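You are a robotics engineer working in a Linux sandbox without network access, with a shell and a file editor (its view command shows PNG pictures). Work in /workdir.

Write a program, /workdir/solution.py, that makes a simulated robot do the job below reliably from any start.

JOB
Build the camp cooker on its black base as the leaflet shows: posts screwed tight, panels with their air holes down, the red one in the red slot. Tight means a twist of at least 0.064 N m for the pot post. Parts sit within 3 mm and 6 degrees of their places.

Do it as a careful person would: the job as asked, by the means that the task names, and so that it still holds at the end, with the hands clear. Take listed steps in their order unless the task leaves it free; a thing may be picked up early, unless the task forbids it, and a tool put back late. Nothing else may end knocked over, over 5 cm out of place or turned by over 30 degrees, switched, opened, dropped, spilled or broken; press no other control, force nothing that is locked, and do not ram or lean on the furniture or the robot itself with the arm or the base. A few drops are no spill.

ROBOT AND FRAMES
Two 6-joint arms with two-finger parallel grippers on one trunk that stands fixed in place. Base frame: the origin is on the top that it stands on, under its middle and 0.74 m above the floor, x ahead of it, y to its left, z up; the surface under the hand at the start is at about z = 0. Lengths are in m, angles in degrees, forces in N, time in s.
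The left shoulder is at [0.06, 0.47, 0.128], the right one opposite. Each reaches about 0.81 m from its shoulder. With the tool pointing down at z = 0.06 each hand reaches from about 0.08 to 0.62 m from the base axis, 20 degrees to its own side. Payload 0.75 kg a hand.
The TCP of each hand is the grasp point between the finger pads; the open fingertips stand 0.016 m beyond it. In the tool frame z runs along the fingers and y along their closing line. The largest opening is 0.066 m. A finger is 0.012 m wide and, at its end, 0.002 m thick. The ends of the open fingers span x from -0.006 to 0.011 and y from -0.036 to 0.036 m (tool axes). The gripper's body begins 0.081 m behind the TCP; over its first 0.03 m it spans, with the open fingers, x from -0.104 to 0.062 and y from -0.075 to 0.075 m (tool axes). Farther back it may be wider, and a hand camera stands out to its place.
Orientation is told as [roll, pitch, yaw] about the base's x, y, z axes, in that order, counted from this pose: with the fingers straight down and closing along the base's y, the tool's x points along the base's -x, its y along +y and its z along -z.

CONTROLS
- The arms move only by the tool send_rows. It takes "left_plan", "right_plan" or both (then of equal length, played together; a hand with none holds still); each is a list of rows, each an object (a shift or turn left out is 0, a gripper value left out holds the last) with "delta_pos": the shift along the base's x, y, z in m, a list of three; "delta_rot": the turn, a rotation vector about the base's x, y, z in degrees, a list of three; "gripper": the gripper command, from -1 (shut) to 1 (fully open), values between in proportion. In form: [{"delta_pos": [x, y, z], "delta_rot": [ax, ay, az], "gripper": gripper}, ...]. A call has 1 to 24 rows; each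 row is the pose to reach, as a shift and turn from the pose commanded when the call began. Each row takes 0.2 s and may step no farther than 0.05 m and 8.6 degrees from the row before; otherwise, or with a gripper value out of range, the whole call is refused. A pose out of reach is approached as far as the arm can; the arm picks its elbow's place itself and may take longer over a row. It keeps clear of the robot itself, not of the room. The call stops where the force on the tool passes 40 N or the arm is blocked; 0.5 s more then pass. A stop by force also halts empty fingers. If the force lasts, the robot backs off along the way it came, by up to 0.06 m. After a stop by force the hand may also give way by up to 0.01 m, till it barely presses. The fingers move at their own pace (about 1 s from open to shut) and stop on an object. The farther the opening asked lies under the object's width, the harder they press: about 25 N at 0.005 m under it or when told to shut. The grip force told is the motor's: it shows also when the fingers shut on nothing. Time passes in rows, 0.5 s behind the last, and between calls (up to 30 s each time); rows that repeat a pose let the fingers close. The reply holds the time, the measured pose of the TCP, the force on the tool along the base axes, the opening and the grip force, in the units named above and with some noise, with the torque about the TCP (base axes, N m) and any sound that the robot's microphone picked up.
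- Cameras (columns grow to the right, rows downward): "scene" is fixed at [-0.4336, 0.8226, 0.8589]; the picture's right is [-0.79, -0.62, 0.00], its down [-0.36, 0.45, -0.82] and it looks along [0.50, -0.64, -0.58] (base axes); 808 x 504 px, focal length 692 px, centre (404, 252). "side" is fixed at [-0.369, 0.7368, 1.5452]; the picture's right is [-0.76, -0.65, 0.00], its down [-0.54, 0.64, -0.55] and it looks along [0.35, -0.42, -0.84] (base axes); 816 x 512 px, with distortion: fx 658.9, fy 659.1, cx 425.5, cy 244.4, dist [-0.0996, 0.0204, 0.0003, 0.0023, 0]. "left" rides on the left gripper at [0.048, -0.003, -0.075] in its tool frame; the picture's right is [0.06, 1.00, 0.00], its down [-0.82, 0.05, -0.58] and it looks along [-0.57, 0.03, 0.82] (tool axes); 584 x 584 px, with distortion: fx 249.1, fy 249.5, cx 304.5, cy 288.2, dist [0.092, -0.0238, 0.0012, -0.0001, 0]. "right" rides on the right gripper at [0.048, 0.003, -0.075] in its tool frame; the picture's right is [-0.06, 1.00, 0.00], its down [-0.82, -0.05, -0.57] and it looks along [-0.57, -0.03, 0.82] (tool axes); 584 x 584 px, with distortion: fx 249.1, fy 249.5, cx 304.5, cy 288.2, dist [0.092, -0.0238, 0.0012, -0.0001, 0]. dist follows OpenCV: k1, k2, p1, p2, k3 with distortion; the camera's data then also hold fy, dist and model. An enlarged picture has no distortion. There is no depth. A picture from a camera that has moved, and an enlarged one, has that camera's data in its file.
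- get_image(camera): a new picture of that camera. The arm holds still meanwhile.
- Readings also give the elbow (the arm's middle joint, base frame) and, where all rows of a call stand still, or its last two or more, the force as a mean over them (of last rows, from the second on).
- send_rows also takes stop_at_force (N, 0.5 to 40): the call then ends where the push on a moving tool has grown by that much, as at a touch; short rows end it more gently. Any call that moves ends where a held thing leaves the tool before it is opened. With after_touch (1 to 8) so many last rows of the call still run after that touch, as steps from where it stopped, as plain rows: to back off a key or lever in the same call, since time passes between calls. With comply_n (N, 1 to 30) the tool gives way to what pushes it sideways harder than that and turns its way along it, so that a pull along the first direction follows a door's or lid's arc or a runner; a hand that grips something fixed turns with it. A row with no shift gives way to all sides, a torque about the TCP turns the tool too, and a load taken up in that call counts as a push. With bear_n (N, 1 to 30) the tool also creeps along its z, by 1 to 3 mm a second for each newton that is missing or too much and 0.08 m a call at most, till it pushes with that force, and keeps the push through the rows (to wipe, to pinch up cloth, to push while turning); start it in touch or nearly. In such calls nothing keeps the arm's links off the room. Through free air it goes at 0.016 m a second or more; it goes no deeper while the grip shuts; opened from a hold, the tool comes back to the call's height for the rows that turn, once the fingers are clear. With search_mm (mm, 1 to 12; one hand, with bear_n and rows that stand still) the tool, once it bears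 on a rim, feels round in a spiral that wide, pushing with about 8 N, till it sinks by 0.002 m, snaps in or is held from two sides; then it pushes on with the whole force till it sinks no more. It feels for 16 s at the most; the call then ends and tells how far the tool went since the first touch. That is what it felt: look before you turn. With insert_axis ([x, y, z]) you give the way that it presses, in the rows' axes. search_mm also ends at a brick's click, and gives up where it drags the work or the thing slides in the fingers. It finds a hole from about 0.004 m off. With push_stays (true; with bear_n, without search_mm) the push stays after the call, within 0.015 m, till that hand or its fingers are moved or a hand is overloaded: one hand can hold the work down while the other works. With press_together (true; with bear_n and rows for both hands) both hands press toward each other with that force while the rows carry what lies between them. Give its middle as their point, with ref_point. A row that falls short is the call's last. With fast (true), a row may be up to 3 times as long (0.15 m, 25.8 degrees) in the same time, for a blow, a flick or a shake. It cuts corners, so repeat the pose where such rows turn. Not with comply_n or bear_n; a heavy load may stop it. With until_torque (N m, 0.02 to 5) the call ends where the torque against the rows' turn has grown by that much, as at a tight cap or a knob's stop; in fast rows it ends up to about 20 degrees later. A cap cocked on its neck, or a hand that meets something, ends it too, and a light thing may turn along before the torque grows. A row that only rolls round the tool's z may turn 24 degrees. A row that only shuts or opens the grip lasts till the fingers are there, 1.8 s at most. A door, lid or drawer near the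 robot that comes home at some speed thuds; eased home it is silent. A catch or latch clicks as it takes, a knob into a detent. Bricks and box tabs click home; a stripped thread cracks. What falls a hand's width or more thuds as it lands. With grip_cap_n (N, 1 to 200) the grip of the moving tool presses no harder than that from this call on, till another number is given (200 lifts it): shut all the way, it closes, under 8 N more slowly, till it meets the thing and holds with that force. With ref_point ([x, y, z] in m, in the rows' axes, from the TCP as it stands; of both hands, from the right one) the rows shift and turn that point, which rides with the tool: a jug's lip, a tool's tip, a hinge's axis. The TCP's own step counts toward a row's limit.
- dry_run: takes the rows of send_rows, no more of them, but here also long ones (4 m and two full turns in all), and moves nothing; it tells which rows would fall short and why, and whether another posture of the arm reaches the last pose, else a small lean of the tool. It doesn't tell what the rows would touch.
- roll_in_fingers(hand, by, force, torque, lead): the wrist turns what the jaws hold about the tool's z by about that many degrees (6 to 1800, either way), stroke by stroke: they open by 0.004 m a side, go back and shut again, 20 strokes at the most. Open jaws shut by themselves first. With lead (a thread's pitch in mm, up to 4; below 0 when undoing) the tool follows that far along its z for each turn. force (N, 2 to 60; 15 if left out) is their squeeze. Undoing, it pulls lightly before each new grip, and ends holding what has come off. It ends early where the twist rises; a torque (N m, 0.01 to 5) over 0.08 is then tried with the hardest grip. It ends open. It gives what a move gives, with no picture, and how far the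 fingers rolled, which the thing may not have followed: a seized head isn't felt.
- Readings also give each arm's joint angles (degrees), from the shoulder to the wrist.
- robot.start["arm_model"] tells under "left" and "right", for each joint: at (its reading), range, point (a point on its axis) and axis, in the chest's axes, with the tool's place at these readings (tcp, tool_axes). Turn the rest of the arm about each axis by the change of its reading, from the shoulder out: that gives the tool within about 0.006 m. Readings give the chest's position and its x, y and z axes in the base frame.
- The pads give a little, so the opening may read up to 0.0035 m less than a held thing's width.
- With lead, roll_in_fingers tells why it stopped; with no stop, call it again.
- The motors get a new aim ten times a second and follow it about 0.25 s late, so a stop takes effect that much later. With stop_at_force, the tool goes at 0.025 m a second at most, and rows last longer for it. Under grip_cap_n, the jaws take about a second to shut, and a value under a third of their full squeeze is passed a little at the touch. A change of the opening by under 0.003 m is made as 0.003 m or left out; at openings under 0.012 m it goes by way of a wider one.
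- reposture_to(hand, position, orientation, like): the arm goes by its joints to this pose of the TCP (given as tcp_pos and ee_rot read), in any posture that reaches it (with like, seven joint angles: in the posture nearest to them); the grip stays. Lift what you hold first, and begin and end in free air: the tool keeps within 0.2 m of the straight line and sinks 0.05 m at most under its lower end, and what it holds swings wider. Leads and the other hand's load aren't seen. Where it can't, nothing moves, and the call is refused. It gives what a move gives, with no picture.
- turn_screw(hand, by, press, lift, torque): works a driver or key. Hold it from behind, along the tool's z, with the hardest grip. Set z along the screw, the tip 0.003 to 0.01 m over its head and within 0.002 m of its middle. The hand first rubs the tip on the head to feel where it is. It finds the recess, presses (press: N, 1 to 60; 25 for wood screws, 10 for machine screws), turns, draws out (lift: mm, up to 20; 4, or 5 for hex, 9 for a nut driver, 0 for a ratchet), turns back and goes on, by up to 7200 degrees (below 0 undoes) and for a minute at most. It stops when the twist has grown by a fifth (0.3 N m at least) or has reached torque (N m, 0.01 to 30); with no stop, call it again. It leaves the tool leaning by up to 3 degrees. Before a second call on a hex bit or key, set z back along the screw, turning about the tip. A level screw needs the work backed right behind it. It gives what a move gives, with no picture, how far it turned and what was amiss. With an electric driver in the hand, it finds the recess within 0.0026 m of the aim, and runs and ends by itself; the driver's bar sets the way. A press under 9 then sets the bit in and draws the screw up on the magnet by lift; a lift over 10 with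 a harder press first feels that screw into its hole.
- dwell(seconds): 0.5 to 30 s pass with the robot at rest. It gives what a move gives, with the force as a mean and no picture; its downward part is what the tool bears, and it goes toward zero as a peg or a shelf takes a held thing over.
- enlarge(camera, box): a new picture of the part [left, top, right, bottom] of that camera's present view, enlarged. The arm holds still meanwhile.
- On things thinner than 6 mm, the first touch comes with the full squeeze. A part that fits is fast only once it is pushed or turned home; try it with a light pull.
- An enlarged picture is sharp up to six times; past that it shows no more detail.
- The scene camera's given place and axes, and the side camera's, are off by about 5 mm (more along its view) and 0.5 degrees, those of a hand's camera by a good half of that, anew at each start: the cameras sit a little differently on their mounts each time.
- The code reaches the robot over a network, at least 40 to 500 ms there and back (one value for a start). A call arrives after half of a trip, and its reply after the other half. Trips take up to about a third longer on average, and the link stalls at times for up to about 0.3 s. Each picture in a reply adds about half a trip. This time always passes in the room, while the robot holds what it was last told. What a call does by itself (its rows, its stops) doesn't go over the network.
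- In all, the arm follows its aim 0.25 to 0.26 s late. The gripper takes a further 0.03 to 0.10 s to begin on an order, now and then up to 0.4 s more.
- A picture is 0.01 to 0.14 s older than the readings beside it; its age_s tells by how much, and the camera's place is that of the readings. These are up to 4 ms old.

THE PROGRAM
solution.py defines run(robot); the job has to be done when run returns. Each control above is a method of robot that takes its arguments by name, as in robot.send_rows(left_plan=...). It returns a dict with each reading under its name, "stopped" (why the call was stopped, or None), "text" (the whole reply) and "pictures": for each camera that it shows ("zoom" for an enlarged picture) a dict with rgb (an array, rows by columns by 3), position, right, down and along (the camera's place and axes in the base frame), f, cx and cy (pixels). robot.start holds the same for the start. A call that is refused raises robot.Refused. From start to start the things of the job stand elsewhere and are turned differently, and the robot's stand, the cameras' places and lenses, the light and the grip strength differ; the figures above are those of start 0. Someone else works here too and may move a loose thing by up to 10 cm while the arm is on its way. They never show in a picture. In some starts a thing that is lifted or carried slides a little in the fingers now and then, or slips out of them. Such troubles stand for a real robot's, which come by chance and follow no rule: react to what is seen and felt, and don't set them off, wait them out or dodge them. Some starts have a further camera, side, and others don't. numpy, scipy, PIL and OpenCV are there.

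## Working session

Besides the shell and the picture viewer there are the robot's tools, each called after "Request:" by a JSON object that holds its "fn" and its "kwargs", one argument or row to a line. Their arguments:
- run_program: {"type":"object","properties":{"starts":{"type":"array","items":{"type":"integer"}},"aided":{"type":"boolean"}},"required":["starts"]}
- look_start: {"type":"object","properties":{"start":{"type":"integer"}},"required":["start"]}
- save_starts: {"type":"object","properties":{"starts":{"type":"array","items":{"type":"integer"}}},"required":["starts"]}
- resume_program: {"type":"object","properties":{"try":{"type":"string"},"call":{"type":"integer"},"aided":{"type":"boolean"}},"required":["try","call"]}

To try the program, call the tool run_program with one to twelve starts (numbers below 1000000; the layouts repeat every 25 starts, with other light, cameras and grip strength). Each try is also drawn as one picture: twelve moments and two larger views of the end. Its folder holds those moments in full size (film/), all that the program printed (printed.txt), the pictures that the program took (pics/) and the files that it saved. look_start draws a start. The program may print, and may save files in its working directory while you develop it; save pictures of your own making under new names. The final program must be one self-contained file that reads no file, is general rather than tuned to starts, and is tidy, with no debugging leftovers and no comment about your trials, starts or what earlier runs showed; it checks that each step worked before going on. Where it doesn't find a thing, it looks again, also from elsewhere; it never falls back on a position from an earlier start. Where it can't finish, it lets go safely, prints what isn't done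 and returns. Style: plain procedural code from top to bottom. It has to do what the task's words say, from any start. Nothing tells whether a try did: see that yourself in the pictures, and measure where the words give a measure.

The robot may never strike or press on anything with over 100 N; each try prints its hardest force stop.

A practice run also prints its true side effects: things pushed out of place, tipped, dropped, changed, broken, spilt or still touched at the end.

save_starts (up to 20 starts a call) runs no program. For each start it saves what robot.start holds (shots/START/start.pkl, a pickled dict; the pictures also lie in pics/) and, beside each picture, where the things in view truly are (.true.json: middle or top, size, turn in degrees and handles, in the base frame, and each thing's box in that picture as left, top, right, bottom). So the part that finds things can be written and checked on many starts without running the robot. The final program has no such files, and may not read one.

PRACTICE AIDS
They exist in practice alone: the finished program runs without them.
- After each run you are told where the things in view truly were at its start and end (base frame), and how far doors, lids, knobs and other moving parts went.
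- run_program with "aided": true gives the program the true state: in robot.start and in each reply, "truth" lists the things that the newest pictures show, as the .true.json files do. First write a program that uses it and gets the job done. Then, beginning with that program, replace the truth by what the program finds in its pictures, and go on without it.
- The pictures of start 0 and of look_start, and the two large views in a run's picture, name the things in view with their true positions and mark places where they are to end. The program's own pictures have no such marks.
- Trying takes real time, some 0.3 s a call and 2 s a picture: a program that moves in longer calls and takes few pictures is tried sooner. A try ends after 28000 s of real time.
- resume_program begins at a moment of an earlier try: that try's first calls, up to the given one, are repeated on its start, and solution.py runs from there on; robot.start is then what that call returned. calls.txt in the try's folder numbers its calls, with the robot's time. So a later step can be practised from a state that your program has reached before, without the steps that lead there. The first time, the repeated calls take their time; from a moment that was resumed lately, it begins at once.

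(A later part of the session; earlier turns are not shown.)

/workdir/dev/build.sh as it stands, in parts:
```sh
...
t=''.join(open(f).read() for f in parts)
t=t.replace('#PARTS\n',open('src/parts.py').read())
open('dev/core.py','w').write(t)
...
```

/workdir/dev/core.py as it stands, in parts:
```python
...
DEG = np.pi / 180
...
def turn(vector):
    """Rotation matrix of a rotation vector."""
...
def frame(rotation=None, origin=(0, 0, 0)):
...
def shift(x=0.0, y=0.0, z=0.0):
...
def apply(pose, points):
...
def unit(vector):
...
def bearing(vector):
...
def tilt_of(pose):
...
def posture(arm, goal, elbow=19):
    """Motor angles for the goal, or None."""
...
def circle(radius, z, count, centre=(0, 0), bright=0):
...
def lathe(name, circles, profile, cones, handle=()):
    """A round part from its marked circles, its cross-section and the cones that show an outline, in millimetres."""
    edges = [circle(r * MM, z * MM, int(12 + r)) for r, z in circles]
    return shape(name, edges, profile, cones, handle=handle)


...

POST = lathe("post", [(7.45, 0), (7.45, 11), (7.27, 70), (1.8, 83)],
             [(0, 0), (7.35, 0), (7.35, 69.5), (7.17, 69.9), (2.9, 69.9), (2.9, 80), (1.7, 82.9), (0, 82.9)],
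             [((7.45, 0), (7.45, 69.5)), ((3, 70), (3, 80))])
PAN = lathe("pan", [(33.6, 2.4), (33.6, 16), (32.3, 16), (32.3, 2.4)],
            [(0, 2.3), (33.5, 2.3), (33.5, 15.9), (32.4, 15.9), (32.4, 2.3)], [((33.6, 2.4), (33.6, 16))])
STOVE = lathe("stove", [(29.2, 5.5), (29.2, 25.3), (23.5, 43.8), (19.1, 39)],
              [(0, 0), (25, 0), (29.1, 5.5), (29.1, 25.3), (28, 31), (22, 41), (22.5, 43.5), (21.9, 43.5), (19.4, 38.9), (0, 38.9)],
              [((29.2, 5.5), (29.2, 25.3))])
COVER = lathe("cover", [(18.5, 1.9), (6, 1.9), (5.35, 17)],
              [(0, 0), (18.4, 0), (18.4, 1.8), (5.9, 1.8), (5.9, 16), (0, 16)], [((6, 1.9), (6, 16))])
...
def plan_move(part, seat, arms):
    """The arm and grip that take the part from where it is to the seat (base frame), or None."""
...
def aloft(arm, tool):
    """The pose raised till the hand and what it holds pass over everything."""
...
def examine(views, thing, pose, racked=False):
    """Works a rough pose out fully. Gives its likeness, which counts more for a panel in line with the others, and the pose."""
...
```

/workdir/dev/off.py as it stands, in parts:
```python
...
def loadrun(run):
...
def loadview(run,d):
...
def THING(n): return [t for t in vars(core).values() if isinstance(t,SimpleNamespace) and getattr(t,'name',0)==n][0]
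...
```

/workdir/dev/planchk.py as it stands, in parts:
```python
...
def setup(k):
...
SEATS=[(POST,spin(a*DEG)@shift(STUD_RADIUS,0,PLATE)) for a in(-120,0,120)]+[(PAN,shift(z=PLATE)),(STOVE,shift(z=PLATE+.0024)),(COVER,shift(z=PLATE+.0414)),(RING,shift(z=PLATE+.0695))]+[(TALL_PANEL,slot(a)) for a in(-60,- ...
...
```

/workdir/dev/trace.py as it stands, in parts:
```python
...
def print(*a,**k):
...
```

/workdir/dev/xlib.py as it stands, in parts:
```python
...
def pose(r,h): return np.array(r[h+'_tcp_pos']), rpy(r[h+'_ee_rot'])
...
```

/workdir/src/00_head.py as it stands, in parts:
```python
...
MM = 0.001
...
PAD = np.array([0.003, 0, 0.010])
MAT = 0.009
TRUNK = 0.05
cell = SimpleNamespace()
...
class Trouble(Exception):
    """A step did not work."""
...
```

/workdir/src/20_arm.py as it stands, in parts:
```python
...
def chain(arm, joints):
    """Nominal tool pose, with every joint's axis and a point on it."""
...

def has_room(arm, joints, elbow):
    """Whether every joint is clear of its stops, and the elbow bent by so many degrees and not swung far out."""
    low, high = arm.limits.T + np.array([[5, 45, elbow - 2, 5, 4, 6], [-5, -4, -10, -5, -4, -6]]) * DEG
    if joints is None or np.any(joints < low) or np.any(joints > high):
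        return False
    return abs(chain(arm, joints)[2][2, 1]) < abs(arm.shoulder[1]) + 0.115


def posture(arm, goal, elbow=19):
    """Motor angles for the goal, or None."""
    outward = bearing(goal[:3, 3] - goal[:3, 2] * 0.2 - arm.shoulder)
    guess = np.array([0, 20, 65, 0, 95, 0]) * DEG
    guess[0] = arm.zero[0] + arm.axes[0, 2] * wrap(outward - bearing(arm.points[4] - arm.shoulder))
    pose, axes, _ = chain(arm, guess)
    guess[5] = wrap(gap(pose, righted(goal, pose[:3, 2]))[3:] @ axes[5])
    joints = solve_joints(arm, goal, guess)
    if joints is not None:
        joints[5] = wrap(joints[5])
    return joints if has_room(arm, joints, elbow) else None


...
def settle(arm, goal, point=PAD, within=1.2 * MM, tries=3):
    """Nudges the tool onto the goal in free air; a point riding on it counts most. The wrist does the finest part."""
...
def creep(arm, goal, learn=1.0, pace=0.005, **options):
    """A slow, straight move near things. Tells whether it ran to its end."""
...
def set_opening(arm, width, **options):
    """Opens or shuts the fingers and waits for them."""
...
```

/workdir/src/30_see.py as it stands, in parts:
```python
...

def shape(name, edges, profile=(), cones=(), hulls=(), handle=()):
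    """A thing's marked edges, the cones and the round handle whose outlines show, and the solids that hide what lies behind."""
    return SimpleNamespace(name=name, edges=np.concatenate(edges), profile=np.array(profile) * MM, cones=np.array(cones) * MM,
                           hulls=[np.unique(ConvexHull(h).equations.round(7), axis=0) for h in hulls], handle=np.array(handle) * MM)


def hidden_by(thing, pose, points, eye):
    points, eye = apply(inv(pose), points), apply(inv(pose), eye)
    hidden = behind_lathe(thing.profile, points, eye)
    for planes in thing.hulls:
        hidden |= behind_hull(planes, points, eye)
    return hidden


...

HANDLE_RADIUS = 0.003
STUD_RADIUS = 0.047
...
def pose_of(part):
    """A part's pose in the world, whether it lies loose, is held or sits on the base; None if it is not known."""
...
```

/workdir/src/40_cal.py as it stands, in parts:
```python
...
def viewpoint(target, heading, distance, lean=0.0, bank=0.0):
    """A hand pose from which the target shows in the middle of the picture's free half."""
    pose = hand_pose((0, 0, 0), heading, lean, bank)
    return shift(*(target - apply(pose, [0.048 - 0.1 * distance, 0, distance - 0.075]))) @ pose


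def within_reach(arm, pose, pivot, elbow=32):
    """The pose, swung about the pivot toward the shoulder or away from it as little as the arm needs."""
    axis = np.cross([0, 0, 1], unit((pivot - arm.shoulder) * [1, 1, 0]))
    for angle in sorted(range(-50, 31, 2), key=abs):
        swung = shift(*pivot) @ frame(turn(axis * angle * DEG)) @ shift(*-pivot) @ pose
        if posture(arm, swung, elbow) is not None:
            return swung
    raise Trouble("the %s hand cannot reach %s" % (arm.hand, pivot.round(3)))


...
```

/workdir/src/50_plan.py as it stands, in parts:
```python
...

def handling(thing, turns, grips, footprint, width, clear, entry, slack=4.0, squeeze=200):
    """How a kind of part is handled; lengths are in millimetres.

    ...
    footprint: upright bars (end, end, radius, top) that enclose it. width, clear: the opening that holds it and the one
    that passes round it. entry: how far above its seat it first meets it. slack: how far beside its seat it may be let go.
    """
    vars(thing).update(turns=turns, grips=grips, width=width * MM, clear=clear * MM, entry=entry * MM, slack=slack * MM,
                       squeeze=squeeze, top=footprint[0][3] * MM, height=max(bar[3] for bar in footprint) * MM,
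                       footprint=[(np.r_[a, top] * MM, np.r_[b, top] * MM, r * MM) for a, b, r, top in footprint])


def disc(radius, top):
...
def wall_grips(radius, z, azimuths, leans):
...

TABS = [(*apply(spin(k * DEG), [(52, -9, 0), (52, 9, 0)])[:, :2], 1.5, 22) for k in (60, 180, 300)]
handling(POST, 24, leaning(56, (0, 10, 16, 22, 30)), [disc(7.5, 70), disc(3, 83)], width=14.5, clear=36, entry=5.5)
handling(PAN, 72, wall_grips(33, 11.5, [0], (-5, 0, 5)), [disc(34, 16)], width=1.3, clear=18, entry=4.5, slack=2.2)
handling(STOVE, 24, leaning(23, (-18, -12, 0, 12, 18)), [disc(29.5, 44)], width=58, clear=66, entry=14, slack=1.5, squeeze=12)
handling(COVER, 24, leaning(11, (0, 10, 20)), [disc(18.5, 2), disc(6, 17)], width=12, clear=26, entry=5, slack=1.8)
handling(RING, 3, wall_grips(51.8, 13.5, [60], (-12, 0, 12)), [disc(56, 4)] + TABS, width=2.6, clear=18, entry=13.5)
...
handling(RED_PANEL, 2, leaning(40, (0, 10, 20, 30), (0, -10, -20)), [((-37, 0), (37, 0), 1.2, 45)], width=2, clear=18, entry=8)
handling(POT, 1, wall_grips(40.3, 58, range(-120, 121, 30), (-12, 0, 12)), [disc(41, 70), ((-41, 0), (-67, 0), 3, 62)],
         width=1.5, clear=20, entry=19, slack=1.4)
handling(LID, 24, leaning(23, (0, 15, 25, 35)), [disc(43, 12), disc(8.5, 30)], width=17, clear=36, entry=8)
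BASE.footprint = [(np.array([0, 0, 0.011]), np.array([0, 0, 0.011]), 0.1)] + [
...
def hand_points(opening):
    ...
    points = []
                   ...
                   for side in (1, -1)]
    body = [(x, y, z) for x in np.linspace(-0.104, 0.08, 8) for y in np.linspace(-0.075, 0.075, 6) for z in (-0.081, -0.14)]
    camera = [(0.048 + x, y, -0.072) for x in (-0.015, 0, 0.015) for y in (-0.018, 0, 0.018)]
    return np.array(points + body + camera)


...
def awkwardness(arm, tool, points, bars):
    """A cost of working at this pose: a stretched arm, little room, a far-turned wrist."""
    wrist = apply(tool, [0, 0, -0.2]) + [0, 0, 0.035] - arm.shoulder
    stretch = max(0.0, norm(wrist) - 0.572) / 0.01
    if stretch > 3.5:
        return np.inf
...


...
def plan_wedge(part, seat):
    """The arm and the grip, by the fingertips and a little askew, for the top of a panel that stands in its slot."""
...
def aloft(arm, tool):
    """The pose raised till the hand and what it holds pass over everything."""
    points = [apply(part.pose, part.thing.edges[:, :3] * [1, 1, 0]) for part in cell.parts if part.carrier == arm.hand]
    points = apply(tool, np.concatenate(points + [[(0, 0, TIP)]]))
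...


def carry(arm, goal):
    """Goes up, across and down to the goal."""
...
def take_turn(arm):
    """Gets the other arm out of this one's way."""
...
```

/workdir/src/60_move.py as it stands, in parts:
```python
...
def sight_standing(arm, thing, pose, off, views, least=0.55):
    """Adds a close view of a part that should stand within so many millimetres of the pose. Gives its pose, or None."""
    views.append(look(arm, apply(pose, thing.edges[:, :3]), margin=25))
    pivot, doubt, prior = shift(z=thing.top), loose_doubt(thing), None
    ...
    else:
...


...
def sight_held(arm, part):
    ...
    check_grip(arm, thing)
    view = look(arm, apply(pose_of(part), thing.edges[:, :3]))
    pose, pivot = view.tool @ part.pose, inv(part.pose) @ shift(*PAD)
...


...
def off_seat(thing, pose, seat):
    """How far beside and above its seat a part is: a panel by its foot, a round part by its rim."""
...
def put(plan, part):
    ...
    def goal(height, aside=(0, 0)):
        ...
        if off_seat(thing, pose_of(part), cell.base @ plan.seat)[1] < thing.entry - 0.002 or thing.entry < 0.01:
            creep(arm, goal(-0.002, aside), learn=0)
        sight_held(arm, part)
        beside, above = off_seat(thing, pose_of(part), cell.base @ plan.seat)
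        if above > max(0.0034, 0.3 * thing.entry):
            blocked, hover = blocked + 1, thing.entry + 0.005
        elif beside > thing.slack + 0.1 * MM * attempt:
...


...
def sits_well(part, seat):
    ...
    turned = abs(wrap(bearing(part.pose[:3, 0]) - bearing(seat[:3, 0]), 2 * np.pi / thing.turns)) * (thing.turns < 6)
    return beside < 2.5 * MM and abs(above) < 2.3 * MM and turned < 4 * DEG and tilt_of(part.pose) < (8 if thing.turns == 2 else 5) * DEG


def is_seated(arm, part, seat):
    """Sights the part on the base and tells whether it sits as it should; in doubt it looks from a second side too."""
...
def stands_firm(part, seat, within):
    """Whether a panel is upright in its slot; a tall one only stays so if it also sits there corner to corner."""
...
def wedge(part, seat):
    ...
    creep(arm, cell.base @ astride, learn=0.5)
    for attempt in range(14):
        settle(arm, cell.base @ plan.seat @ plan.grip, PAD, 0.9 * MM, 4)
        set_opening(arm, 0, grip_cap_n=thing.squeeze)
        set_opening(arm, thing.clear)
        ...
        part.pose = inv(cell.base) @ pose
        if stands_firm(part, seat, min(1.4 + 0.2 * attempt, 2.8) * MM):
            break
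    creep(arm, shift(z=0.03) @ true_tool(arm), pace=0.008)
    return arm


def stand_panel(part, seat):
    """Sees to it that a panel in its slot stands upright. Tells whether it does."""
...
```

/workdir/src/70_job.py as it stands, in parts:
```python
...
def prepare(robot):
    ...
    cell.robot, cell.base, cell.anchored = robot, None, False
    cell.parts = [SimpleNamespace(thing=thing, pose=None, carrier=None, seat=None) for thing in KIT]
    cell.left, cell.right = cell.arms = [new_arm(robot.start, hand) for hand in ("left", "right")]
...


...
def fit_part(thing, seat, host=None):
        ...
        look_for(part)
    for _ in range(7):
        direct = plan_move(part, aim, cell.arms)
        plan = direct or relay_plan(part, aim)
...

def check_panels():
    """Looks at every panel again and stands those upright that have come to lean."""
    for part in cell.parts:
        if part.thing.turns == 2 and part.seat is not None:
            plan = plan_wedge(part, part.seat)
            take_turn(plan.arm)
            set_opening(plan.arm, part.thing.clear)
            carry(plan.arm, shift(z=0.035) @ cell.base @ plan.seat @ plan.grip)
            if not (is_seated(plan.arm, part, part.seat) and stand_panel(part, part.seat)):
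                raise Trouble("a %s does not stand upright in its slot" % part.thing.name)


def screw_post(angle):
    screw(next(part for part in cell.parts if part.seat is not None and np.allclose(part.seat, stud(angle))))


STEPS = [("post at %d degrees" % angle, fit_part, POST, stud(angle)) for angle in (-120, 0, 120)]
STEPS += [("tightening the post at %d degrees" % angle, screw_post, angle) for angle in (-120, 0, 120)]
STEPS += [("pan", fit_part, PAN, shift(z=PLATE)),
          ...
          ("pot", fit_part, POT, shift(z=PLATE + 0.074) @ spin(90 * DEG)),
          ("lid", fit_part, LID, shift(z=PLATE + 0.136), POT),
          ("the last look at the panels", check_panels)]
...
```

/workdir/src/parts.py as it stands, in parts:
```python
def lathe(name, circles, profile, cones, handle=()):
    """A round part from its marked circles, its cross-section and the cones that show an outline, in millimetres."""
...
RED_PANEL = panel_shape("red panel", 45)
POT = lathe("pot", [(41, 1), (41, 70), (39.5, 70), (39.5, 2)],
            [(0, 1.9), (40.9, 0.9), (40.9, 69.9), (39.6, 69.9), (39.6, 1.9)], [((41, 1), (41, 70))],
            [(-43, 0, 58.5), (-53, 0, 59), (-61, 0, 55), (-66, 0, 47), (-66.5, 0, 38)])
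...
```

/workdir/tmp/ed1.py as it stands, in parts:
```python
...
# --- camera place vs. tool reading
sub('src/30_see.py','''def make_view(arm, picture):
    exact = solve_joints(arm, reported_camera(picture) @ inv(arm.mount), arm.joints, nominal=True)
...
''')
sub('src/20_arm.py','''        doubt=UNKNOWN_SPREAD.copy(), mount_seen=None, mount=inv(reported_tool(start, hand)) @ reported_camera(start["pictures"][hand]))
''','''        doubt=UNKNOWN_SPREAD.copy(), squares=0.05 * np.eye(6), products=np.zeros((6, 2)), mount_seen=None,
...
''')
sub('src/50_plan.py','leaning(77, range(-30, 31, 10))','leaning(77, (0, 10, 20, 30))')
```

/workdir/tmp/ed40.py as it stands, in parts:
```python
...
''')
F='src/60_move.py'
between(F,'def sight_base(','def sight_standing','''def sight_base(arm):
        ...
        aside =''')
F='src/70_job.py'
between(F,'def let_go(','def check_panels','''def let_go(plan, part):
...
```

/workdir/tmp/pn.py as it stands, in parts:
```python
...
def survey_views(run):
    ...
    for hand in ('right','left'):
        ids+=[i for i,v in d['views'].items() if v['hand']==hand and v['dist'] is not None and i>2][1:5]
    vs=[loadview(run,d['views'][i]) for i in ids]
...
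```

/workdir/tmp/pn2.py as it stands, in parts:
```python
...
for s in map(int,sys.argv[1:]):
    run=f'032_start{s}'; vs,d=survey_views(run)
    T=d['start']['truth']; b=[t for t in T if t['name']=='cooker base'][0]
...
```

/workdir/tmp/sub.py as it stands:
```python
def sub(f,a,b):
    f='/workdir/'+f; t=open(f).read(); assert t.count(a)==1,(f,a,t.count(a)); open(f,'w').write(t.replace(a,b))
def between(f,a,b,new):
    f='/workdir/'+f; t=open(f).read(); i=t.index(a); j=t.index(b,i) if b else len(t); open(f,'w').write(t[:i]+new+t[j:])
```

```bash
cd /workdir && cat > tmp/ends.py <<'E'
import sys,re,glob; sys.path.insert(0,'/workdir/dev')
from off import *
N={'priming pan':'pan','red can stove':'stove','copper filler cover':'cover','pot ring':'ring','blue brew pot':'pot','blue brew lid':'lid'}
for f in sorted(glob.glob(f'/workdir/runs/{sys.argv[1]}_start*/trace.txt')):
    run=f.split('/')[-2]; d=loadrun(run); t=open(f,errors='ignore').read(); out=[]
    V=list(d['views'].values()); last=V[-1]
    # base centre from the mean of all things fixed to it
    for name,n in N.items():
        m=re.search(r'\n== '+n+r' c(\d+).*?checkpoint \d+ at call (\d+)',t,re.S)
        if not m: continue
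        c=int(m.group(2)); v=[v for v in V if v['call']>c][:1]
        if not v: continue
        v=v[0]; P=[p for k,p in v['parts'] if k==n][0]; me=apply(inv(v['base'])@P,[0,0,THING(n).top])[:2]*1e3
        w=[w for w in V if w['call']<=c and w['truth'] and any(x['name']==name for x in w['truth']) and any(x['name']=='cooker base' for x in w['truth'])][-1]
        T=w['truth']; b=[x for x in T if x['name']=='cooker base'][0]; x=[x for x in T if x['name']==name][0]
        tr=(np.array(x['centre'])-b['centre'])[:2]*1e3
        if n=='pot': tr-=14.5*np.array([np.cos(x['yaw']*DEG),np.sin(x['yaw']*DEG)])
        rel=re.findall(r'off_seat beside (\S+)[^\n]*\n release',m.group(0))
        out.append(f'{n} {"/".join(rel)} me({me[0]:.1f},{me[1]:.1f}) tr({tr[0]:.0f},{tr[1]:.0f})')
    print(run[-3:],' | '.join(out))
E
python3 tmp/ends.py 033; awk '/^== stove/,/^== cover/' runs/033_start136/trace.txt | cut -c1-170
```

```text
126 pan 0.4 me(0.3,-0.1) tr(0,0) | stove 1.2 me(1.9,1.3) tr(1,1) | cover 1.3 me(2.0,1.4) tr(2,1) | ring 0.7 me(-0.4,-0.6) tr(-1,-1) | pot 1.2/0.9 me(1.2,0.3) tr(1,0) | lid 1.3 me(1.8,-1.6) tr(2,-2)
127 pan 1.3 me(1.1,-0.1) tr(2,0) | stove 0.5 me(-1.8,1.6) tr(-2,2) | cover 1.5/1.3 me(-0.3,0.9) tr(0,1) | ring 0.5 me(0.1,0.3) tr(1,1) | pot 0.7 me(-0.6,1.0) tr(-0,1)
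129 pan 1.4 me(-0.8,0.2) tr(-1,1) | stove 0.7 me(1.0,2.1) tr(1,3) | cover 0.7 me(0.7,2.4) tr(1,3) | ring 0.8 me(-0.0,0.9) tr(0,1) | pot 1.1 me(0.2,0.6) tr(-0,1) | lid 0.6 me(0.5,0.6) tr(0,1)
132 pan 1.5 me(0.2,0.2) tr(1,0) | stove 1.3/1.0 me(1.4,2.1) tr(2,2) | cover 1.1 me(0.5,2.3) tr(1,2) | ring 1.3 me(0.5,0.5) tr(1,0) | pot 0.5 me(-0.6,0.3) tr(1,0) | lid 1.2 me(0.3,-0.3) tr(1,0)
133 pan 0.5 me(-0.3,-0.5) tr(0,0) | stove 0.3 me(1.0,0.7) tr(1,1) | cover 0.4 me(0.5,0.2) tr(1,1) | ring 0.9 me(-0.0,1.0) tr(0,1) | pot 0.4 me(1.1,-0.5) tr(2,-1)
135 pan 0.6 me(-0.6,-0.6) tr(-1,-1) | stove 0.8 me(1.3,1.6) tr(1,1) | cover 0.2 me(0.4,1.4) tr(0,1) | ring 0.7 me(0.5,0.2) tr(1,0) | pot 0.2 me(-0.0,-0.4) tr(0,-1) | lid 2.0 me(1.4,-1.0) tr(2,-1)
136 pan 1.6 me(0.5,1.2) tr(0,1) | stove 0.9 me(1.7,0.9) tr(1,1) | cover 1.1/0.4 me(1.7,0.3) tr(1,0) | ring 0.9 me(-0.1,-0.4) tr(0,-1) | pot 0.6 me(-0.1,-0.5) tr(-0,-0) | lid 0.4 me(0.5,-1.2) tr(0,-1)
137 pan 0.5 me(-0.5,0.6) tr(-1,0) | stove 0.1 me(-0.6,0.6) tr(-1,0) | cover 0.3 me(-1.1,0.3) tr(-1,0) | ring 0.6 me(0.9,0.3) tr(1,0) | pot 0.3 me(0.2,0.7) tr(-0,0) | lid 0.6 me(0.5,0.8) tr(0,1)
== stove c293 t637
 take stove c293 t637 right cost 10.8 at [429.2 -225.3 6.0] grip [0.0 0.0 23.0] lean 18
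   grip   c294 t640 66 -> 65.9 0.1N
      fit156 c296 v[93] stove share 0.90 n 77 at [ 426.6  -223.96    9.38] tilt 1.2 d [-0.31 -0.32 -0.1  -0.52  0.57 -0.01]
   creep  c297 t651 off [-0.7 -0.6 1.1 -0.1 -0.3 -0.2] z 42.0 F [1.0 1.4 0.6]
   settle c297 t651 off [-0.7 -0.6 1.1 -0.1 -0.3 -0.2] z 42.0 F [1.0 1.4 0.6]
   grip   c298 t653 0 -> 56.6 9.8N
   creep  c299 t655 off [-1.7 -1.5 -3.9 -0.5 0.5 -0.2] z 66.8 F [-0.3 0.3 -0.7]
      fit157 c300 v[94] stove share 0.84 n 67 at [ 425.7  -224.39   35.37] tilt 1.8 d [ 0.16  0.71  0.83  0.93  0.61 -0.22]
 put c300 t655 [0.4 0.9 12.4]
      fit158 c302 v[95] base share 1.00 n 262 at [333.14 -58.96   9.08] tilt 0.1 d [ 0.04  0.03  0.06 -0.07  0.01 -0.02]
      fit159 c303 v[96] stove share 0.78 n 62 at [332.81 -54.88  54.34] tilt 0.2 d [ 0.34 -0.42 -0.69 -0.79 -0.25  0.13]
      fit160 c303 v[96] stove share 0.81 n 65 at [332.87 -54.5   54.63] tilt 0.3 d [ 0.39 -0.03 -0.41 -0.3  -0.29  0.06]
      fit161 c303 v[96] stove share 0.81 n 62 at [334.45 -54.86  54.31] tilt 2.6 d [ 1.97 -0.39 -0.73 -0.73 -2.7   0.13]
   creep  c304 t664 off [0.7 -0.9 0.6 -0.4 0.1 -0.1] z 73.6 F [2.0 2.9 0.0]
   settle c306 t666 off [-0.1 -1.1 -1.8 0.0 0.1 -0.0] z 71.2 F [0.4 0.0 -1.6]
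   creep  c307 t668 off [0.9 1.5 3.7 0.5 -0.2 0.1] z 64.7 F [-1.0 -0.8 0.7]
   off_seat beside 1.5 above 10.7 tilt 0.5
   creep  c308 t670 off [1.4 2.4 4.6 0.6 -0.3 0.1] z 56.7 F [0.1 0.9 1.0]
      fit162 c309 v[97] stove share 0.95 n 76 at [334.99 -55.    24.05] tilt 1.0 d [ 0.    0.25  0.18  0.34 -0.02 -0.04]
   off_seat beside 2.7 above 2.6 tilt 1.0
   creep  c310 t672 off [-1.1 1.1 1.1 0.0 -0.2 0.1] z 63.0 F [0.0 -0.5 -1.3]
      fit163 c311 v[98] base share 0.98 n 249 at [333.01 -59.09   9.11] tilt 0.1 d [ 0.18  0.06 -0.06 -0.07  0.04 -0.02]
      fit164 c312 v[99] stove share 0.85 n 69 at [331.73 -57.4   30.78] tilt 1.1 d [-0.75 -0.49 -0.2  -0.73  1.05  0.1 ]
   creep  c313 t675 off [2.3 0.0 0.8 0.1 -0.1 -0.2] z 60.0 F [2.7 2.8 -0.9]
   settle c315 t678 off [-1.1 -0.0 0.4 0.0 -0.0 0.1] z 59.6 F [3.2 3.2 -0.3]
   off_seat beside 1.1 above 5.4 tilt 0.0
   creep  c316 t679 off [0.1 0.8 2.6 0.3 -0.2 0.2] z 54.8 F [0.0 -0.1 2.1]
      fit165 c317 v[100] stove share 0.86 n 69 at [334.37 -56.96  22.12] tilt 1.3 d [ 0.66  0.2   0.08  0.32 -0.93 -0.05]
   off_seat beside 0.9 above 0.6 tilt 1.3
 release c317 t679
   creep  c318 t681 off [-0.1 -0.9 -0.4 -0.1 0.2 0.1] z 55.3 F [-0.4 0.2 -1.1]
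   grip   c319 t683 66 -> 65.5 0.0N
   creep  c320 t686 off [0.4 -0.7 -1.7 -0.1 0.0 0.2] z 95.8 F [0.0 -0.8 -0.2]
      fit166 c321 v[101] base share 0.99 n 312 at [333.04 -58.96   9.24] tilt 0.1 d [ 0.02  0.05  0.   -0.09  0.02 -0.09]
      fit167 c322 v[102] stove share 0.84 n 72 at [334.58 -58.07  21.33] tilt 0.2 d [-0.49  0.11  0.03  0.24  0.72 -0.  ]
   off_seat beside 1.9 above -0.3 tilt 0.2
 seated True c322 t686
   TRUTH stove [1.0 1.0 0.1] yaw -121.0 tilt 0 base [0.335, -0.056, 0.02] -90.0 panels []
   off_seat beside 1.9 above -0.3 tilt 0.2
## checkpoint 08 at call 322 clock 685.5
== cover c322 t686
```

```bash
cd /workdir && cat > tmp/relsh.py <<'E'
import sys,re,glob; sys.path.insert(0,'/workdir/dev')
from off import *
for n in ('stove','pot','lid','cover'):
  A=[]
  for f in sorted(glob.glob(f'/workdir/runs/{sys.argv[1]}_start*/trace.txt')):
    run=f.split('/')[-2]; d=loadrun(run); t=open(f,errors='ignore').read(); V=list(d['views'].values())
    m=re.search(r'\n== '+n+r' c(\d+).*?(checkpoint \d+ at call (\d+)|$)',t,re.S)
    for r in re.finditer(r'release c(\d+).*?seated \w+ c(\d+)',m.group(0),re.S):
        c,c2=int(r.group(1)),int(r.group(2)); a=[v for v in V if v['call']==c][0]; b=[v for v in V if v['call']>c][0]; e=[v for v in V if v['call']>c2][:1]
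        if not e: continue
        e=e[0]; g=lambda v:inv(v['base'])@[p for k,p in v['parts'] if k==n][0]
        F=max([x for x in d['fits'] if x['thing']==n and x['views'][0]['id']==a['id']],key=lambda x:x['share']); top=[0,0,THING(n).top]
        P=inv(a['base'])@F['pose']; Q=g(b); R=g(e); fin=apply(R,top)[:2]*1e3
        A.append(np.r_[fin-apply(P,top)[:2]*1e3,fin-P[:2,3]*1e3,fin-apply(Q,top)[:2]*1e3,fin-Q[:2,3]*1e3,(Q[2,3]-R[2,3])*1e3])
        if n=='stove': print(run[-3:],A[-1])
  A=np.array(A); print(n,len(A),'mean',A.mean(0),'rms',np.sqrt((A[:,:8].reshape(-1,4,2)**2).sum(2).mean(0)))
E
python3 tmp/relsh.py 033
```

```text
126 [ 0.82  0.72 -0.39  0.56  0.44  0.81  0.87  0.98 -0.29]
127 [-2.04  1.82 -1.89 -0.1  -2.41  1.73 -2.33 -0.23  1.3 ]
129 [ 0.88  2.23  0.76  1.55  0.21  2.06 -0.07  1.05  5.37]
132 [ 2.15  0.21  2.2  -0.08  1.89 -0.13  2.01 -0.42  4.04]
132 [1.71 0.98 1.39 0.87 1.8  0.93 1.48 0.87 3.32]
133 [0.99 1.16 0.68 1.07 0.71 1.31 0.48 1.18 0.32]
135 [1.1  1.81 1.   1.82 0.21 1.13 0.33 1.02 0.4 ]
136 [ 1.26 -0.82  0.35 -1.25  1.26  0.08  0.47 -0.28  1.51]
137 [-0.13  0.12 -0.25 -0.21 -0.3   0.96 -0.29  0.72  0.61]
stove 9 mean [0.75 0.91 0.43 0.47 0.42 0.99 0.33 0.54 1.84] rms [1.89 1.57 1.76 1.46]
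pot 9 mean [-0.11  0.04 -0.58 -0.12 -0.14  0.2  -0.7   0.12  0.98] rms [0.86 0.99 0.58 0.89]
lid 6 mean [ 0.19  0.02  0.15  0.03 -0.05  0.19 -0.13  0.27  1.52] rms [0.74 0.75 0.41 0.47]
cover 10 mean [-0.12 -0.07 -0.12 -0.07  0.02  0.06  0.02  0.06  0.17] rms [0.61 0.61 0.5  0.5 ]
```

```bash
cd /workdir && cat > tmp/ed41.py <<'E'
from sub import *
F='src/parts.py'
between(F,'POT = lathe(',None,'''POT = lathe("pot", [(40.9, 2), (41, 70), (39.74, 70)],
            [(0, 1.9), (40.8, 1.9), (40.9, 69.9), (39.84, 69.9), (39.84, 1.9)], [((40.9, 2), (41, 70))],
            [(-43, 0, 59), (-55.5, 0, 59), (-62.7, 0, 56.8), (-65.8, 0, 51.5), (-65.8, 0, 28.5), (-62.7, 0, 23.2),
             (-55.5, 0, 21), (-43, 0, 21)])
LID = lathe("lid", [(42.9, 10), (42.9, 10), (7.6, 13.5), (8.75, 29.8)],
            [(0, 0), (38, 0), (38, 8), (42.8, 8), (42.8, 9.9), (7.5, 13.4), (8.65, 29.7), (0, 29.7)], [((7.6, 13.5), (8.75, 29.8))])
''')
F='src/30_see.py'
sub(F,'HANDLE_RADIUS = 0.003','HANDLE_RADIUS = 0.0028')
between(F,'def shape(','def hidden_by','''def shape(name, edges, profile=(), cones=(), hulls=(), handle=()):
    """A thing's marked edges, the cones and the round handle whose outlines show, and the solids that hide what lies behind."""
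    edges, handle = np.concatenate(edges), np.reshape(handle, (-1, 3)) * MM
    return SimpleNamespace(name=name, edges=edges, handle=handle, points=np.r_[edges[:, :3], handle],
                           profile=np.array(profile) * MM, cones=np.array(cones) * MM,
                           hulls=[np.unique(ConvexHull(hull).equations.round(7), axis=0) for hull in hulls])


''')
F='src/60_move.py'
sub(F,'apply(pose, thing.edges[:, :3]), margin=25','apply(pose, thing.points), margin=25')
sub(F,'apply(pose_of(part), thing.edges[:, :3]))','apply(pose_of(part), thing.points))')
sub(F,'''            creep(arm, goal(-0.002, aside), learn=0)
''','''            creep(arm, goal(-0.002, aside), learn=0)
            short = off_seat(thing, pose_of(part), cell.base @ plan.seat)[1]
            if 1.2 * MM < short < 0.5 * thing.entry:
                creep(arm, goal(-0.002 - short, aside), learn=0)
''')
sub(F,'return beside < 2.5 * MM and abs(above) < 2.3 * MM and turned < 4 * DEG and tilt_of(part.pose) < (8 if thing.turns == 2 else 5) * DEG',
 '''upright = tilt_of(part.pose) < (8 if thing.turns == 2 else 5) * DEG
    return beside < min(thing.leeway + 0.2 * MM * part.tries, 2.7 * MM) and abs(above) < 2.3 * MM and turned < 3.5 * DEG and upright''')
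sub(F,'''    for attempt in range(14):
        settle(arm, cell.base @ plan.seat @ plan.grip, PAD, 0.9 * MM, 4)
''','''    against = np.zeros(3)
    for attempt in range(14):
        settle(arm, cell.base @ shift(*against) @ plan.seat @ plan.grip, PAD, 0.9 * MM, 4)
''')
sub(F,'''2.8) * MM):
            break
''','''2.8) * MM):
            break
        against = np.clip(against + 0.5 * MM * unit(apply(seat, top) - apply(part.pose, top)) * [1, 1, 0], -3 * MM, 3 * MM)
''')
F='src/50_plan.py'
sub(F,'slack=4.0, squeeze=200):','slack=4.0, leeway=2.5, squeeze=200):')
sub(F,'''slack: how far beside its seat it may be let go.
''','''slack: how far beside its seat it may be let go.
    leeway: how far beside its seat it may stay.
''')
sub(F,'squeeze=squeeze, top=','leeway=leeway * MM, squeeze=squeeze, top=')
sub(F,'top=footprint[0][3] * MM, height=max(bar[3] for bar in footprint) * MM,\n','top=footprint[0][3] * MM,\n                       height=max(bar[3] for bar in footprint) * MM,\n')
sub(F,'''width=58, clear=66, entry=14, slack=1.5, squeeze=12)''','''width=58, clear=66, entry=14, slack=1.4,
         leeway=1.5, squeeze=12)''')
sub(F,'entry=5, slack=1.8)','entry=5, slack=1.8, leeway=2.1)')
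sub(F,'''handling(POT, 1, wall_grips(40.3, 58, range(-120, 121, 30), (-12, 0, 12)), [disc(41, 70), ((-41, 0), (-67, 0), 3, 62)],
         width=1.5, clear=20, entry=19, slack=1.4)''','''handling(POT, 1, facing_handle(wall_grips(40.3, 58, range(-120, 121, 30), (-12, 0, 12))),
         [disc(41, 70), ((-41, 0), (-66, 0), 3, 62)], width=1.5, clear=20, entry=19, slack=1.2, leeway=1.5)''')
sub(F,'[disc(43, 12), disc(8.5, 30)], width=17, clear=36, entry=8)','[disc(43, 12), disc(9, 30)], width=17, clear=36, entry=8, slack=1.6, leeway=1.9)')
sub(F,'''TABS = [''','''def facing_handle(grips):
    """Makes a grip on the pot the dearer the farther it has the camera from the handle, by which the pot's turn is seen."""
    return [(grip, cost + 40 * norm((apply(grip, CAMERA) - POT.handle[1])[:2])) for grip, cost in grips]


TABS = [''')
sub(F,'''    camera = [(0.048 + x, y, -0.072) for''','''    camera = [CAMERA + (x, y, 0.003) for''')
sub(F,'''    body = [(x, y, z) for x in np.linspace(-0.104, 0.08, 8) for y in np.linspace(-0.075, 0.075, 6) for z in (-0.081, -0.14)]
''','')
sub(F,'np.array(points + body + camera)','np.r_[points, BODY, camera]')
sub(F,'part.thing.edges[:, :3] * [1, 1, 0]','part.thing.points * [1, 1, 0]')
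sub(F,'''a stretched arm, little room, a far-turned wrist."""''','''a stretched or a folded arm, little room, a far-turned wrist."""''')
sub(F,'''    stretch = max(0.0, norm(wrist) - 0.572) / 0.01
''','''    stretch = max(0.0, norm(wrist) - 0.572) / 0.01 + max(0.0, 0.24 - norm(wrist), 0.14 - shoulder_room(arm, tool)) / 0.02
''')
F='src/00_head.py'
sub(F,'MAT = 0.009','''CAMERA = np.array([0.048, 0, -0.075])
BODY = np.array(list(itertools.product(np.linspace(-0.104, 0.08, 8), np.linspace(-0.075, 0.075, 6), (-0.081, -0.14))))
MAT = 0.009''')
F='src/20_arm.py'
between(F,'def has_room(','def posture','''def shoulder_room(arm, tool):
    """How far the gripper's body is from the arm's own shoulder and its pedestal."""
    offsets = apply(tool, BODY) - arm.shoulder
    return np.hypot(norm(offsets[:, :2], axis=1), np.maximum(offsets[:, 2], 0)).min()


def has_room(arm, joints, elbow):
    """Whether the joints are clear of their stops, the elbow bent by so many degrees and not swung far out, and the hand free."""
    low, high = arm.limits.T + np.array([[5, 45, elbow - 2, 5, 4, 6], [-5, -4, -35 + elbow / 2, -5, -4, -6]]) * DEG
    if joints is None or np.any(joints < low) or np.any(joints > high):
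        return False
    tool, _, points = chain(arm, joints)
    return abs(points[2, 1]) < abs(arm.shoulder[1]) + 0.115 and shoulder_room(arm, tool) > 0.08 + elbow * MM


''')
sub(F,'-35 + elbow / 2','-15 - elbow / 2')
F='src/40_cal.py'
sub(F,'range(-50, 31, 2)','range(-50, 51, 2)')
sub(F,'[0.048 - 0.1 * distance, 0, distance - 0.075]','CAMERA + [-0.1 * distance, 0, distance]')
F='src/70_job.py'
sub(F,'carrier=None, seat=None) for','carrier=None, seat=None, tries=0) for')
sub(F,'    for _ in range(7):\n        direct','    for part.tries in range(9):\n        direct')
sub(F,'PLATE + 0.136','PLATE + 0.1368')
between(F,'def check_panels','def screw_post','''def check_panels():
    """Looks at every panel again and stands those upright that have come to lean, till a whole round needs no touch."""
    panels, untouched = [part for part in cell.parts if part.thing.turns == 2 and part.seat is not None], 0
    for part in panels * 8:
        plan = plan_wedge(part, part.seat)
        take_turn(plan.arm)
        set_opening(plan.arm, part.thing.clear)
        carry(plan.arm, shift(z=0.035) @ cell.base @ plan.seat @ plan.grip)
        seated = is_seated(plan.arm, part, part.seat)
        untouched = untouched + 1 if seated and stands_firm(part, part.seat, 2.8 * MM) else 0
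        if untouched == len(panels):
            return
        if not (seated and stand_panel(part, part.seat)):
            break
    raise Trouble("a panel does not stand upright in its slot")


''')
E
cd tmp && python3 ed41.py && cd .. && dev/build.sh && cat dev/planchk.py
```

```text
from off import *
import json,time
NAMES={'pot post':POST,'priming pan':PAN,'red can stove':STOVE,'copper filler cover':COVER,'pot ring':RING,'tall windscreen panel':TALL_PANEL,'low windscreen panel':RED_PANEL,'blue brew pot':POT,'blue brew lid':LID}
def setup(k):
    st=pickle.load(open(f'/workdir/shots/{k}/start.pkl','rb')); cell.left,cell.right=cell.arms=[new_arm(st,h) for h in('left','right')]
    T={}
    for f in ('scene','side','left','right'):
        try: J=json.load(open(f'/workdir/shots/{k}/pics/000_{f}.true.json'))
        except FileNotFoundError: continue
        for t in J['things']: T[(t['name'],tuple(t['centre']))]=t
    cell.parts=[]
    for t in T.values():
        c=t['centre']
        if t['name']=='cooker base': cell.base=shift(c[0],c[1],MAT)
        else:
            th=NAMES[t['name']]; P=shift(c[0],c[1],c[2]-t['size'][2]/2)@spin((t['yaw']+(90 if th is RING else 180 if th is POT else 0))*DEG)
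            if th is POT: P=P@shift(0.0145)
            cell.parts.append(SimpleNamespace(thing=th,pose=P,carrier=None))
slot=lambda a: spin(a*DEG)@shift(SLOT_RADIUS,0,PLATE)@spin(90*DEG)
SEATS=[(POST,spin(a*DEG)@shift(STUD_RADIUS,0,PLATE)) for a in(-120,0,120)]+[(PAN,shift(z=PLATE)),(STOVE,shift(z=PLATE+.0024)),(COVER,shift(z=PLATE+.0414)),(RING,shift(z=PLATE+.0695))]+[(TALL_PANEL,slot(a)) for a in(-60,-120,0,60,120)]+[(RED_PANEL,slot(180)),(POT,shift(z=PLATE+.0733)@spin(90*DEG)),(LID,shift(z=PLATE+.135))]
def describe(arm,T,th,w,part):
    q=posture(arm,T); return f'head {bearing(-T[:3,0])/DEG:5.0f} tilt {180-tilt_of(T)/DEG:3.0f} elb {q[2]/DEG:3.0f} roll {q[5]/DEG:4.0f} room {np.sort(clearances(apply(T,hand_points(w)),obstacles(part)))[:3]*1e3}'
if __name__=='__main__':
  for k in sys.argv[1:]:
    setup(k); print('start',k,cell.base[:2,3],len(cell.parts))
    for th,seat in SEATS:
        c=[p for p in cell.parts if p.thing is th and p.carrier is None]
        if not c: continue
        part=min(c,key=lambda p:p.pose[1,3]); t=time.time(); pl=plan_move(part,seat,cell.arms)
        if pl is None: print(th.name,'NONE')
        else: print(f'{th.name:10s} {pl.arm.hand:5s} cost {pl.cost:5.1f} pick',describe(pl.arm,pl.start@pl.grip,th,th.clear,part),'| put',describe(pl.arm,cell.base@pl.seat@pl.grip,th,min(th.width+.008,WIDEST),part),f'{time.time()-t:.1f}s')
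        part.pose,part.carrier=seat,'base'
```

```bash
cd /workdir && cat > tmp/ed42.py <<'E'
from sub import *
F='src/parts.py'
sub(F,'''marked circles, its cross-section and the cones that show an outline, in millimetres."""
    edges = [circle(r * MM, z * MM, int(12 + r)) for r, z in circles]''','''marked circles (radius, z, samples), its cross-section and the cones that show an outline, in mm."""
    edges = [circle(r * MM, z * MM, count) for r, z, count in circles]''')
sub(F,'[(7.45, 0), (7.45, 11), (7.27, 70), (1.8, 83)]','[(7.45, 0, 19), (7.45, 11, 19), (7.27, 70, 19), (1.8, 83, 13)]')
sub(F,'[(33.6, 2.4), (33.6, 16), (32.3, 16), (32.3, 2.4)]','[(33.6, 2.4, 45), (33.6, 16, 45), (32.3, 16, 44), (32.3, 2.4, 44)]')
sub(F,'[(29.2, 5.5), (29.2, 25.3), (23.5, 43.8), (19.1, 39)]','[(29.2, 5.5, 41), (29.2, 25.3, 41), (23.5, 43.8, 35), (19.1, 39, 31)]')
sub(F,'[(18.5, 1.9), (6, 1.9), (5.35, 17)]','[(18.5, 1.9, 30), (6, 1.9, 18), (5.35, 17, 17)]')
sub(F,'[(40.9, 2), (41, 70), (39.74, 70)]','[(40.9, 2, 52), (41, 70, 53), (39.74, 70, 51)]')
sub(F,'[(42.9, 10), (42.9, 10), (7.6, 13.5), (8.75, 29.8)]','[(42.9, 10, 100), (7.6, 13.5, 18), (8.75, 29.8, 20)]')
E
cd tmp && python3 ed42.py && cd .. && dev/build.sh && cat > tmp/lidplan.py <<'E'
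import sys; sys.path.insert(0,'/workdir/dev')
from planchk import *
import os
rng=np.random.default_rng(1)
ks=sorted(int(k) for k in os.listdir('/workdir/shots') if k.isdigit())
for k in ks[:25:1]:
    setup(k)
    try:
        for th,seat in SEATS[:-2]:
            c=[p for p in cell.parts if p.thing is th and p.carrier is None]
            if c: c[0].pose,c[0].carrier=seat,'base'
        o=''
        for th,seat in SEATS[-2:]:
            part=[p for p in cell.parts if p.thing is th][0]
            if th is LID: a=rng.uniform(0,6.3); part.pose=part.pose@frame(turn(13*DEG*np.array([np.cos(a),np.sin(a),0])))
            pl=plan_move(part,seat,cell.arms)
            if pl is None: o+=f' {th.name} NONE'
            else:
                T=pl.start@pl.grip; q=posture(pl.arm,T); o+=f' {th.name} {part.pose[:2,3]} {pl.arm.hand} cost {pl.cost:.1f} pad {apply(pl.grip,PAD)[:2]*1e3} lean {180-tilt_of(pl.grip)/DEG:.0f} elb {q[2]/DEG:.0f} room {shoulder_room(pl.arm,T):.2f}'
                if th is LID:
                    part.pose,part.carrier=inv(pl.grip),pl.arm.hand; pl.arm.joints=q; aloft(pl.arm,T)
            part.pose,part.carrier=seat,'base'
        print(k,o)
    except IndexError: print(k,'not in view')
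E
cd tmp; sed -i "s/and i>2\]\[1:5\]/and i>2][(2 if hand=='right' else 1):][:4]/" pn.py; sed -i 's/032_start/033_start/' pn2.py; (OMP_NUM_THREADS=1 python3 lidplan.py > r1.txt 2>&1 & OMP_NUM_THREADS=1 python3 - > r2.txt 2>&1 <<'E'
from pn import *
import core
for run in ['032_start120','032_start106']+[f'033_start{s}' for s in (126,127,129,132,133,135,136,137)]:
    d=loadrun(run); o=''
    for th in (POT,LID):
        f=max([f for f in d['fits'][:120] if f['thing']==th.name],key=lambda f:f['count']); vs=[loadview(run,v) for v in f['views']]; cell.parts=[]
        m,p=examine(vs,th,shift(*f['pose'][:2,3],MAT)); o+=f' {th.name} {m:.2f} yaw {bearing(p[:3,0])/DEG:.0f} tilt {tilt_of(p)/DEG:.0f}'
    print(run,o)
E
wait); cat r1.txt r2.txt
```

```text
0  pot [ 0.41 -0.34] right cost 0.8 pad [-20.15 -34.9 ] lean 0 elb 101 room 0.29 lid [0.19 0.31] left cost 4.8 pad [0. 0.] lean 25 elb 140 room 0.14
1  pot [ 0.41 -0.35] right cost 0.8 pad [-20.15 -34.9 ] lean 0 elb 101 room 0.29 lid [0.25 0.34] left cost 5.0 pad [0. 0.] lean 25 elb 145 room 0.14
2  pot [ 0.41 -0.35] right cost 0.8 pad [-20.15 -34.9 ] lean 0 elb 101 room 0.29 lid NONE
3  pot [ 0.41 -0.34] right cost 0.8 pad [-20.15 -34.9 ] lean 0 elb 101 room 0.29 lid [0.23 0.33] left cost 6.0 pad [0. 0.] lean 35 elb 132 room 0.13
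4  pot [ 0.41 -0.29] right cost 1.4 pad [-20.15  34.9 ] lean 0 elb 113 room 0.28 lid [0.23 0.34] left cost 3.3 pad [0. 0.] lean 15 elb 144 room 0.14
5  pot [ 0.41 -0.29] right cost 1.4 pad [-20.15  34.9 ] lean 0 elb 113 room 0.28 lid [0.25 0.38] left cost 3.2 pad [0. 0.] lean 15 elb 144 room 0.14
6  pot [ 0.41 -0.34] right cost 0.8 pad [-20.15 -34.9 ] lean 0 elb 101 room 0.29 lid [0.25 0.34] left cost 4.9 pad [0. 0.] lean 25 elb 146 room 0.14
7  pot [ 0.41 -0.34] right cost 0.8 pad [-20.15 -34.9 ] lean 0 elb 101 room 0.29 lid [0.18 0.26] left cost 5.0 pad [0. 0.] lean 25 elb 147 room 0.14
8  pot [ 0.41 -0.34] right cost 0.8 pad [-20.15 -34.9 ] lean 0 elb 101 room 0.29 lid NONE
9  pot [ 0.41 -0.34] right cost 0.8 pad [-20.15 -34.9 ] lean 0 elb 101 room 0.29 lid [0.24 0.33] left cost 5.2 pad [0. 0.] lean 25 elb 147 room 0.13
10  pot [ 0.41 -0.34] right cost 0.8 pad [-20.15 -34.9 ] lean 0 elb 101 room 0.29 lid [0.26 0.37] left cost 4.8 pad [0. 0.] lean 25 elb 144 room 0.14
11  pot [ 0.41 -0.34] right cost 0.8 pad [-20.15 -34.9 ] lean 0 elb 101 room 0.29 lid [0.25 0.38] left cost 5.6 pad [0. 0.] lean 25 elb 136 room 0.13
12  pot [ 0.41 -0.35] right cost 0.8 pad [-20.15 -34.9 ] lean 0 elb 101 room 0.29 lid [0.26 0.37] left cost 5.8 pad [0. 0.] lean 35 elb 130 room 0.14
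13  pot [ 0.41 -0.3 ] right cost 1.4 pad [-20.15  34.9 ] lean 0 elb 113 room 0.28 lid NONE
14  pot [ 0.41 -0.34] right cost 0.8 pad [-20.15 -34.9 ] lean 0 elb 101 room 0.29 lid [0.22 0.3 ] left cost 4.8 pad [0. 0.] lean 25 elb 145 room 0.15
15  pot [ 0.41 -0.34] right cost 0.8 pad [-20.15 -34.9 ] lean 0 elb 101 room 0.29 lid [0.16 0.28] left cost 4.8 pad [0. 0.] lean 25 elb 142 room 0.14
16  pot [ 0.41 -0.34] right cost 0.8 pad [-20.15 -34.9 ] lean 0 elb 101 room 0.29 lid [0.16 0.27] left cost 5.0 pad [0. 0.] lean 25 elb 146 room 0.14
17  pot [ 0.41 -0.35] right cost 0.8 pad [-20.15 -34.9 ] lean 0 elb 101 room 0.29 lid [0.23 0.36] left cost 6.0 pad [0. 0.] lean 35 elb 133 room 0.13
18  pot [ 0.41 -0.29] right cost 1.4 pad [-20.15  34.9 ] lean 0 elb 113 room 0.28 lid [0.23 0.38] left cost 3.7 pad [0. 0.] lean 15 elb 140 room 0.14
19  pot [ 0.41 -0.34] right cost 0.8 pad [-20.15 -34.9 ] lean 0 elb 101 room 0.29 lid [0.23 0.39] left cost 5.0 pad [0. 0.] lean 25 elb 141 room 0.13
20  pot [ 0.41 -0.34] right cost 0.8 pad [-20.15 -34.9 ] lean 0 elb 101 room 0.29 lid [0.19 0.29] left cost 4.9 pad [0. 0.] lean 25 elb 143 room 0.14
21  pot [ 0.41 -0.34] right cost 0.8 pad [-20.15 -34.9 ] lean 0 elb 101 room 0.29 lid [0.17 0.26] left cost 4.9 pad [0. 0.] lean 25 elb 146 room 0.14
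22  pot [ 0.41 -0.29] right cost 1.4 pad [-20.15  34.9 ] lean 0 elb 113 room 0.28 lid [0.23 0.37] left cost 4.2 pad [0. 0.] lean 15 elb 144 room 0.13
23  pot [ 0.41 -0.34] right cost 0.8 pad [-20.15 -34.9 ] lean 0 elb 101 room 0.29 lid NONE
24  pot [ 0.41 -0.34] right cost 0.8 pad [-20.15 -34.9 ] lean 0 elb 101 room 0.29 lid [0.21 0.35] left cost 5.9 pad [0. 0.] lean 35 elb 133 room 0.14
032_start120  pot 0.47 yaw 91 tilt 0 lid 0.63 yaw 0 tilt 0
032_start106  pot 0.52 yaw 91 tilt 0 lid 0.59 yaw -0 tilt 0
033_start126  pot 0.47 yaw 90 tilt 0 lid 0.60 yaw -0 tilt 1
033_start127  pot 0.47 yaw 90 tilt 0 lid 0.62 yaw 0 tilt 12
033_start129  pot 0.57 yaw 91 tilt 0 lid 0.63 yaw -0 tilt 0
033_start132  pot 0.55 yaw 91 tilt 0 lid 0.66 yaw 0 tilt 14
033_start133  pot 0.55 yaw 90 tilt 1 lid 0.62 yaw 0 tilt 12
033_start135  pot 0.20 yaw 157 tilt 10 lid 0.57 yaw 0 tilt 13
033_start136  pot 0.14 yaw -147 tilt 5 lid 0.57 yaw -0 tilt 12
033_start137  pot 0.50 yaw 90 tilt 0 lid 0.59 yaw -0 tilt 12
```

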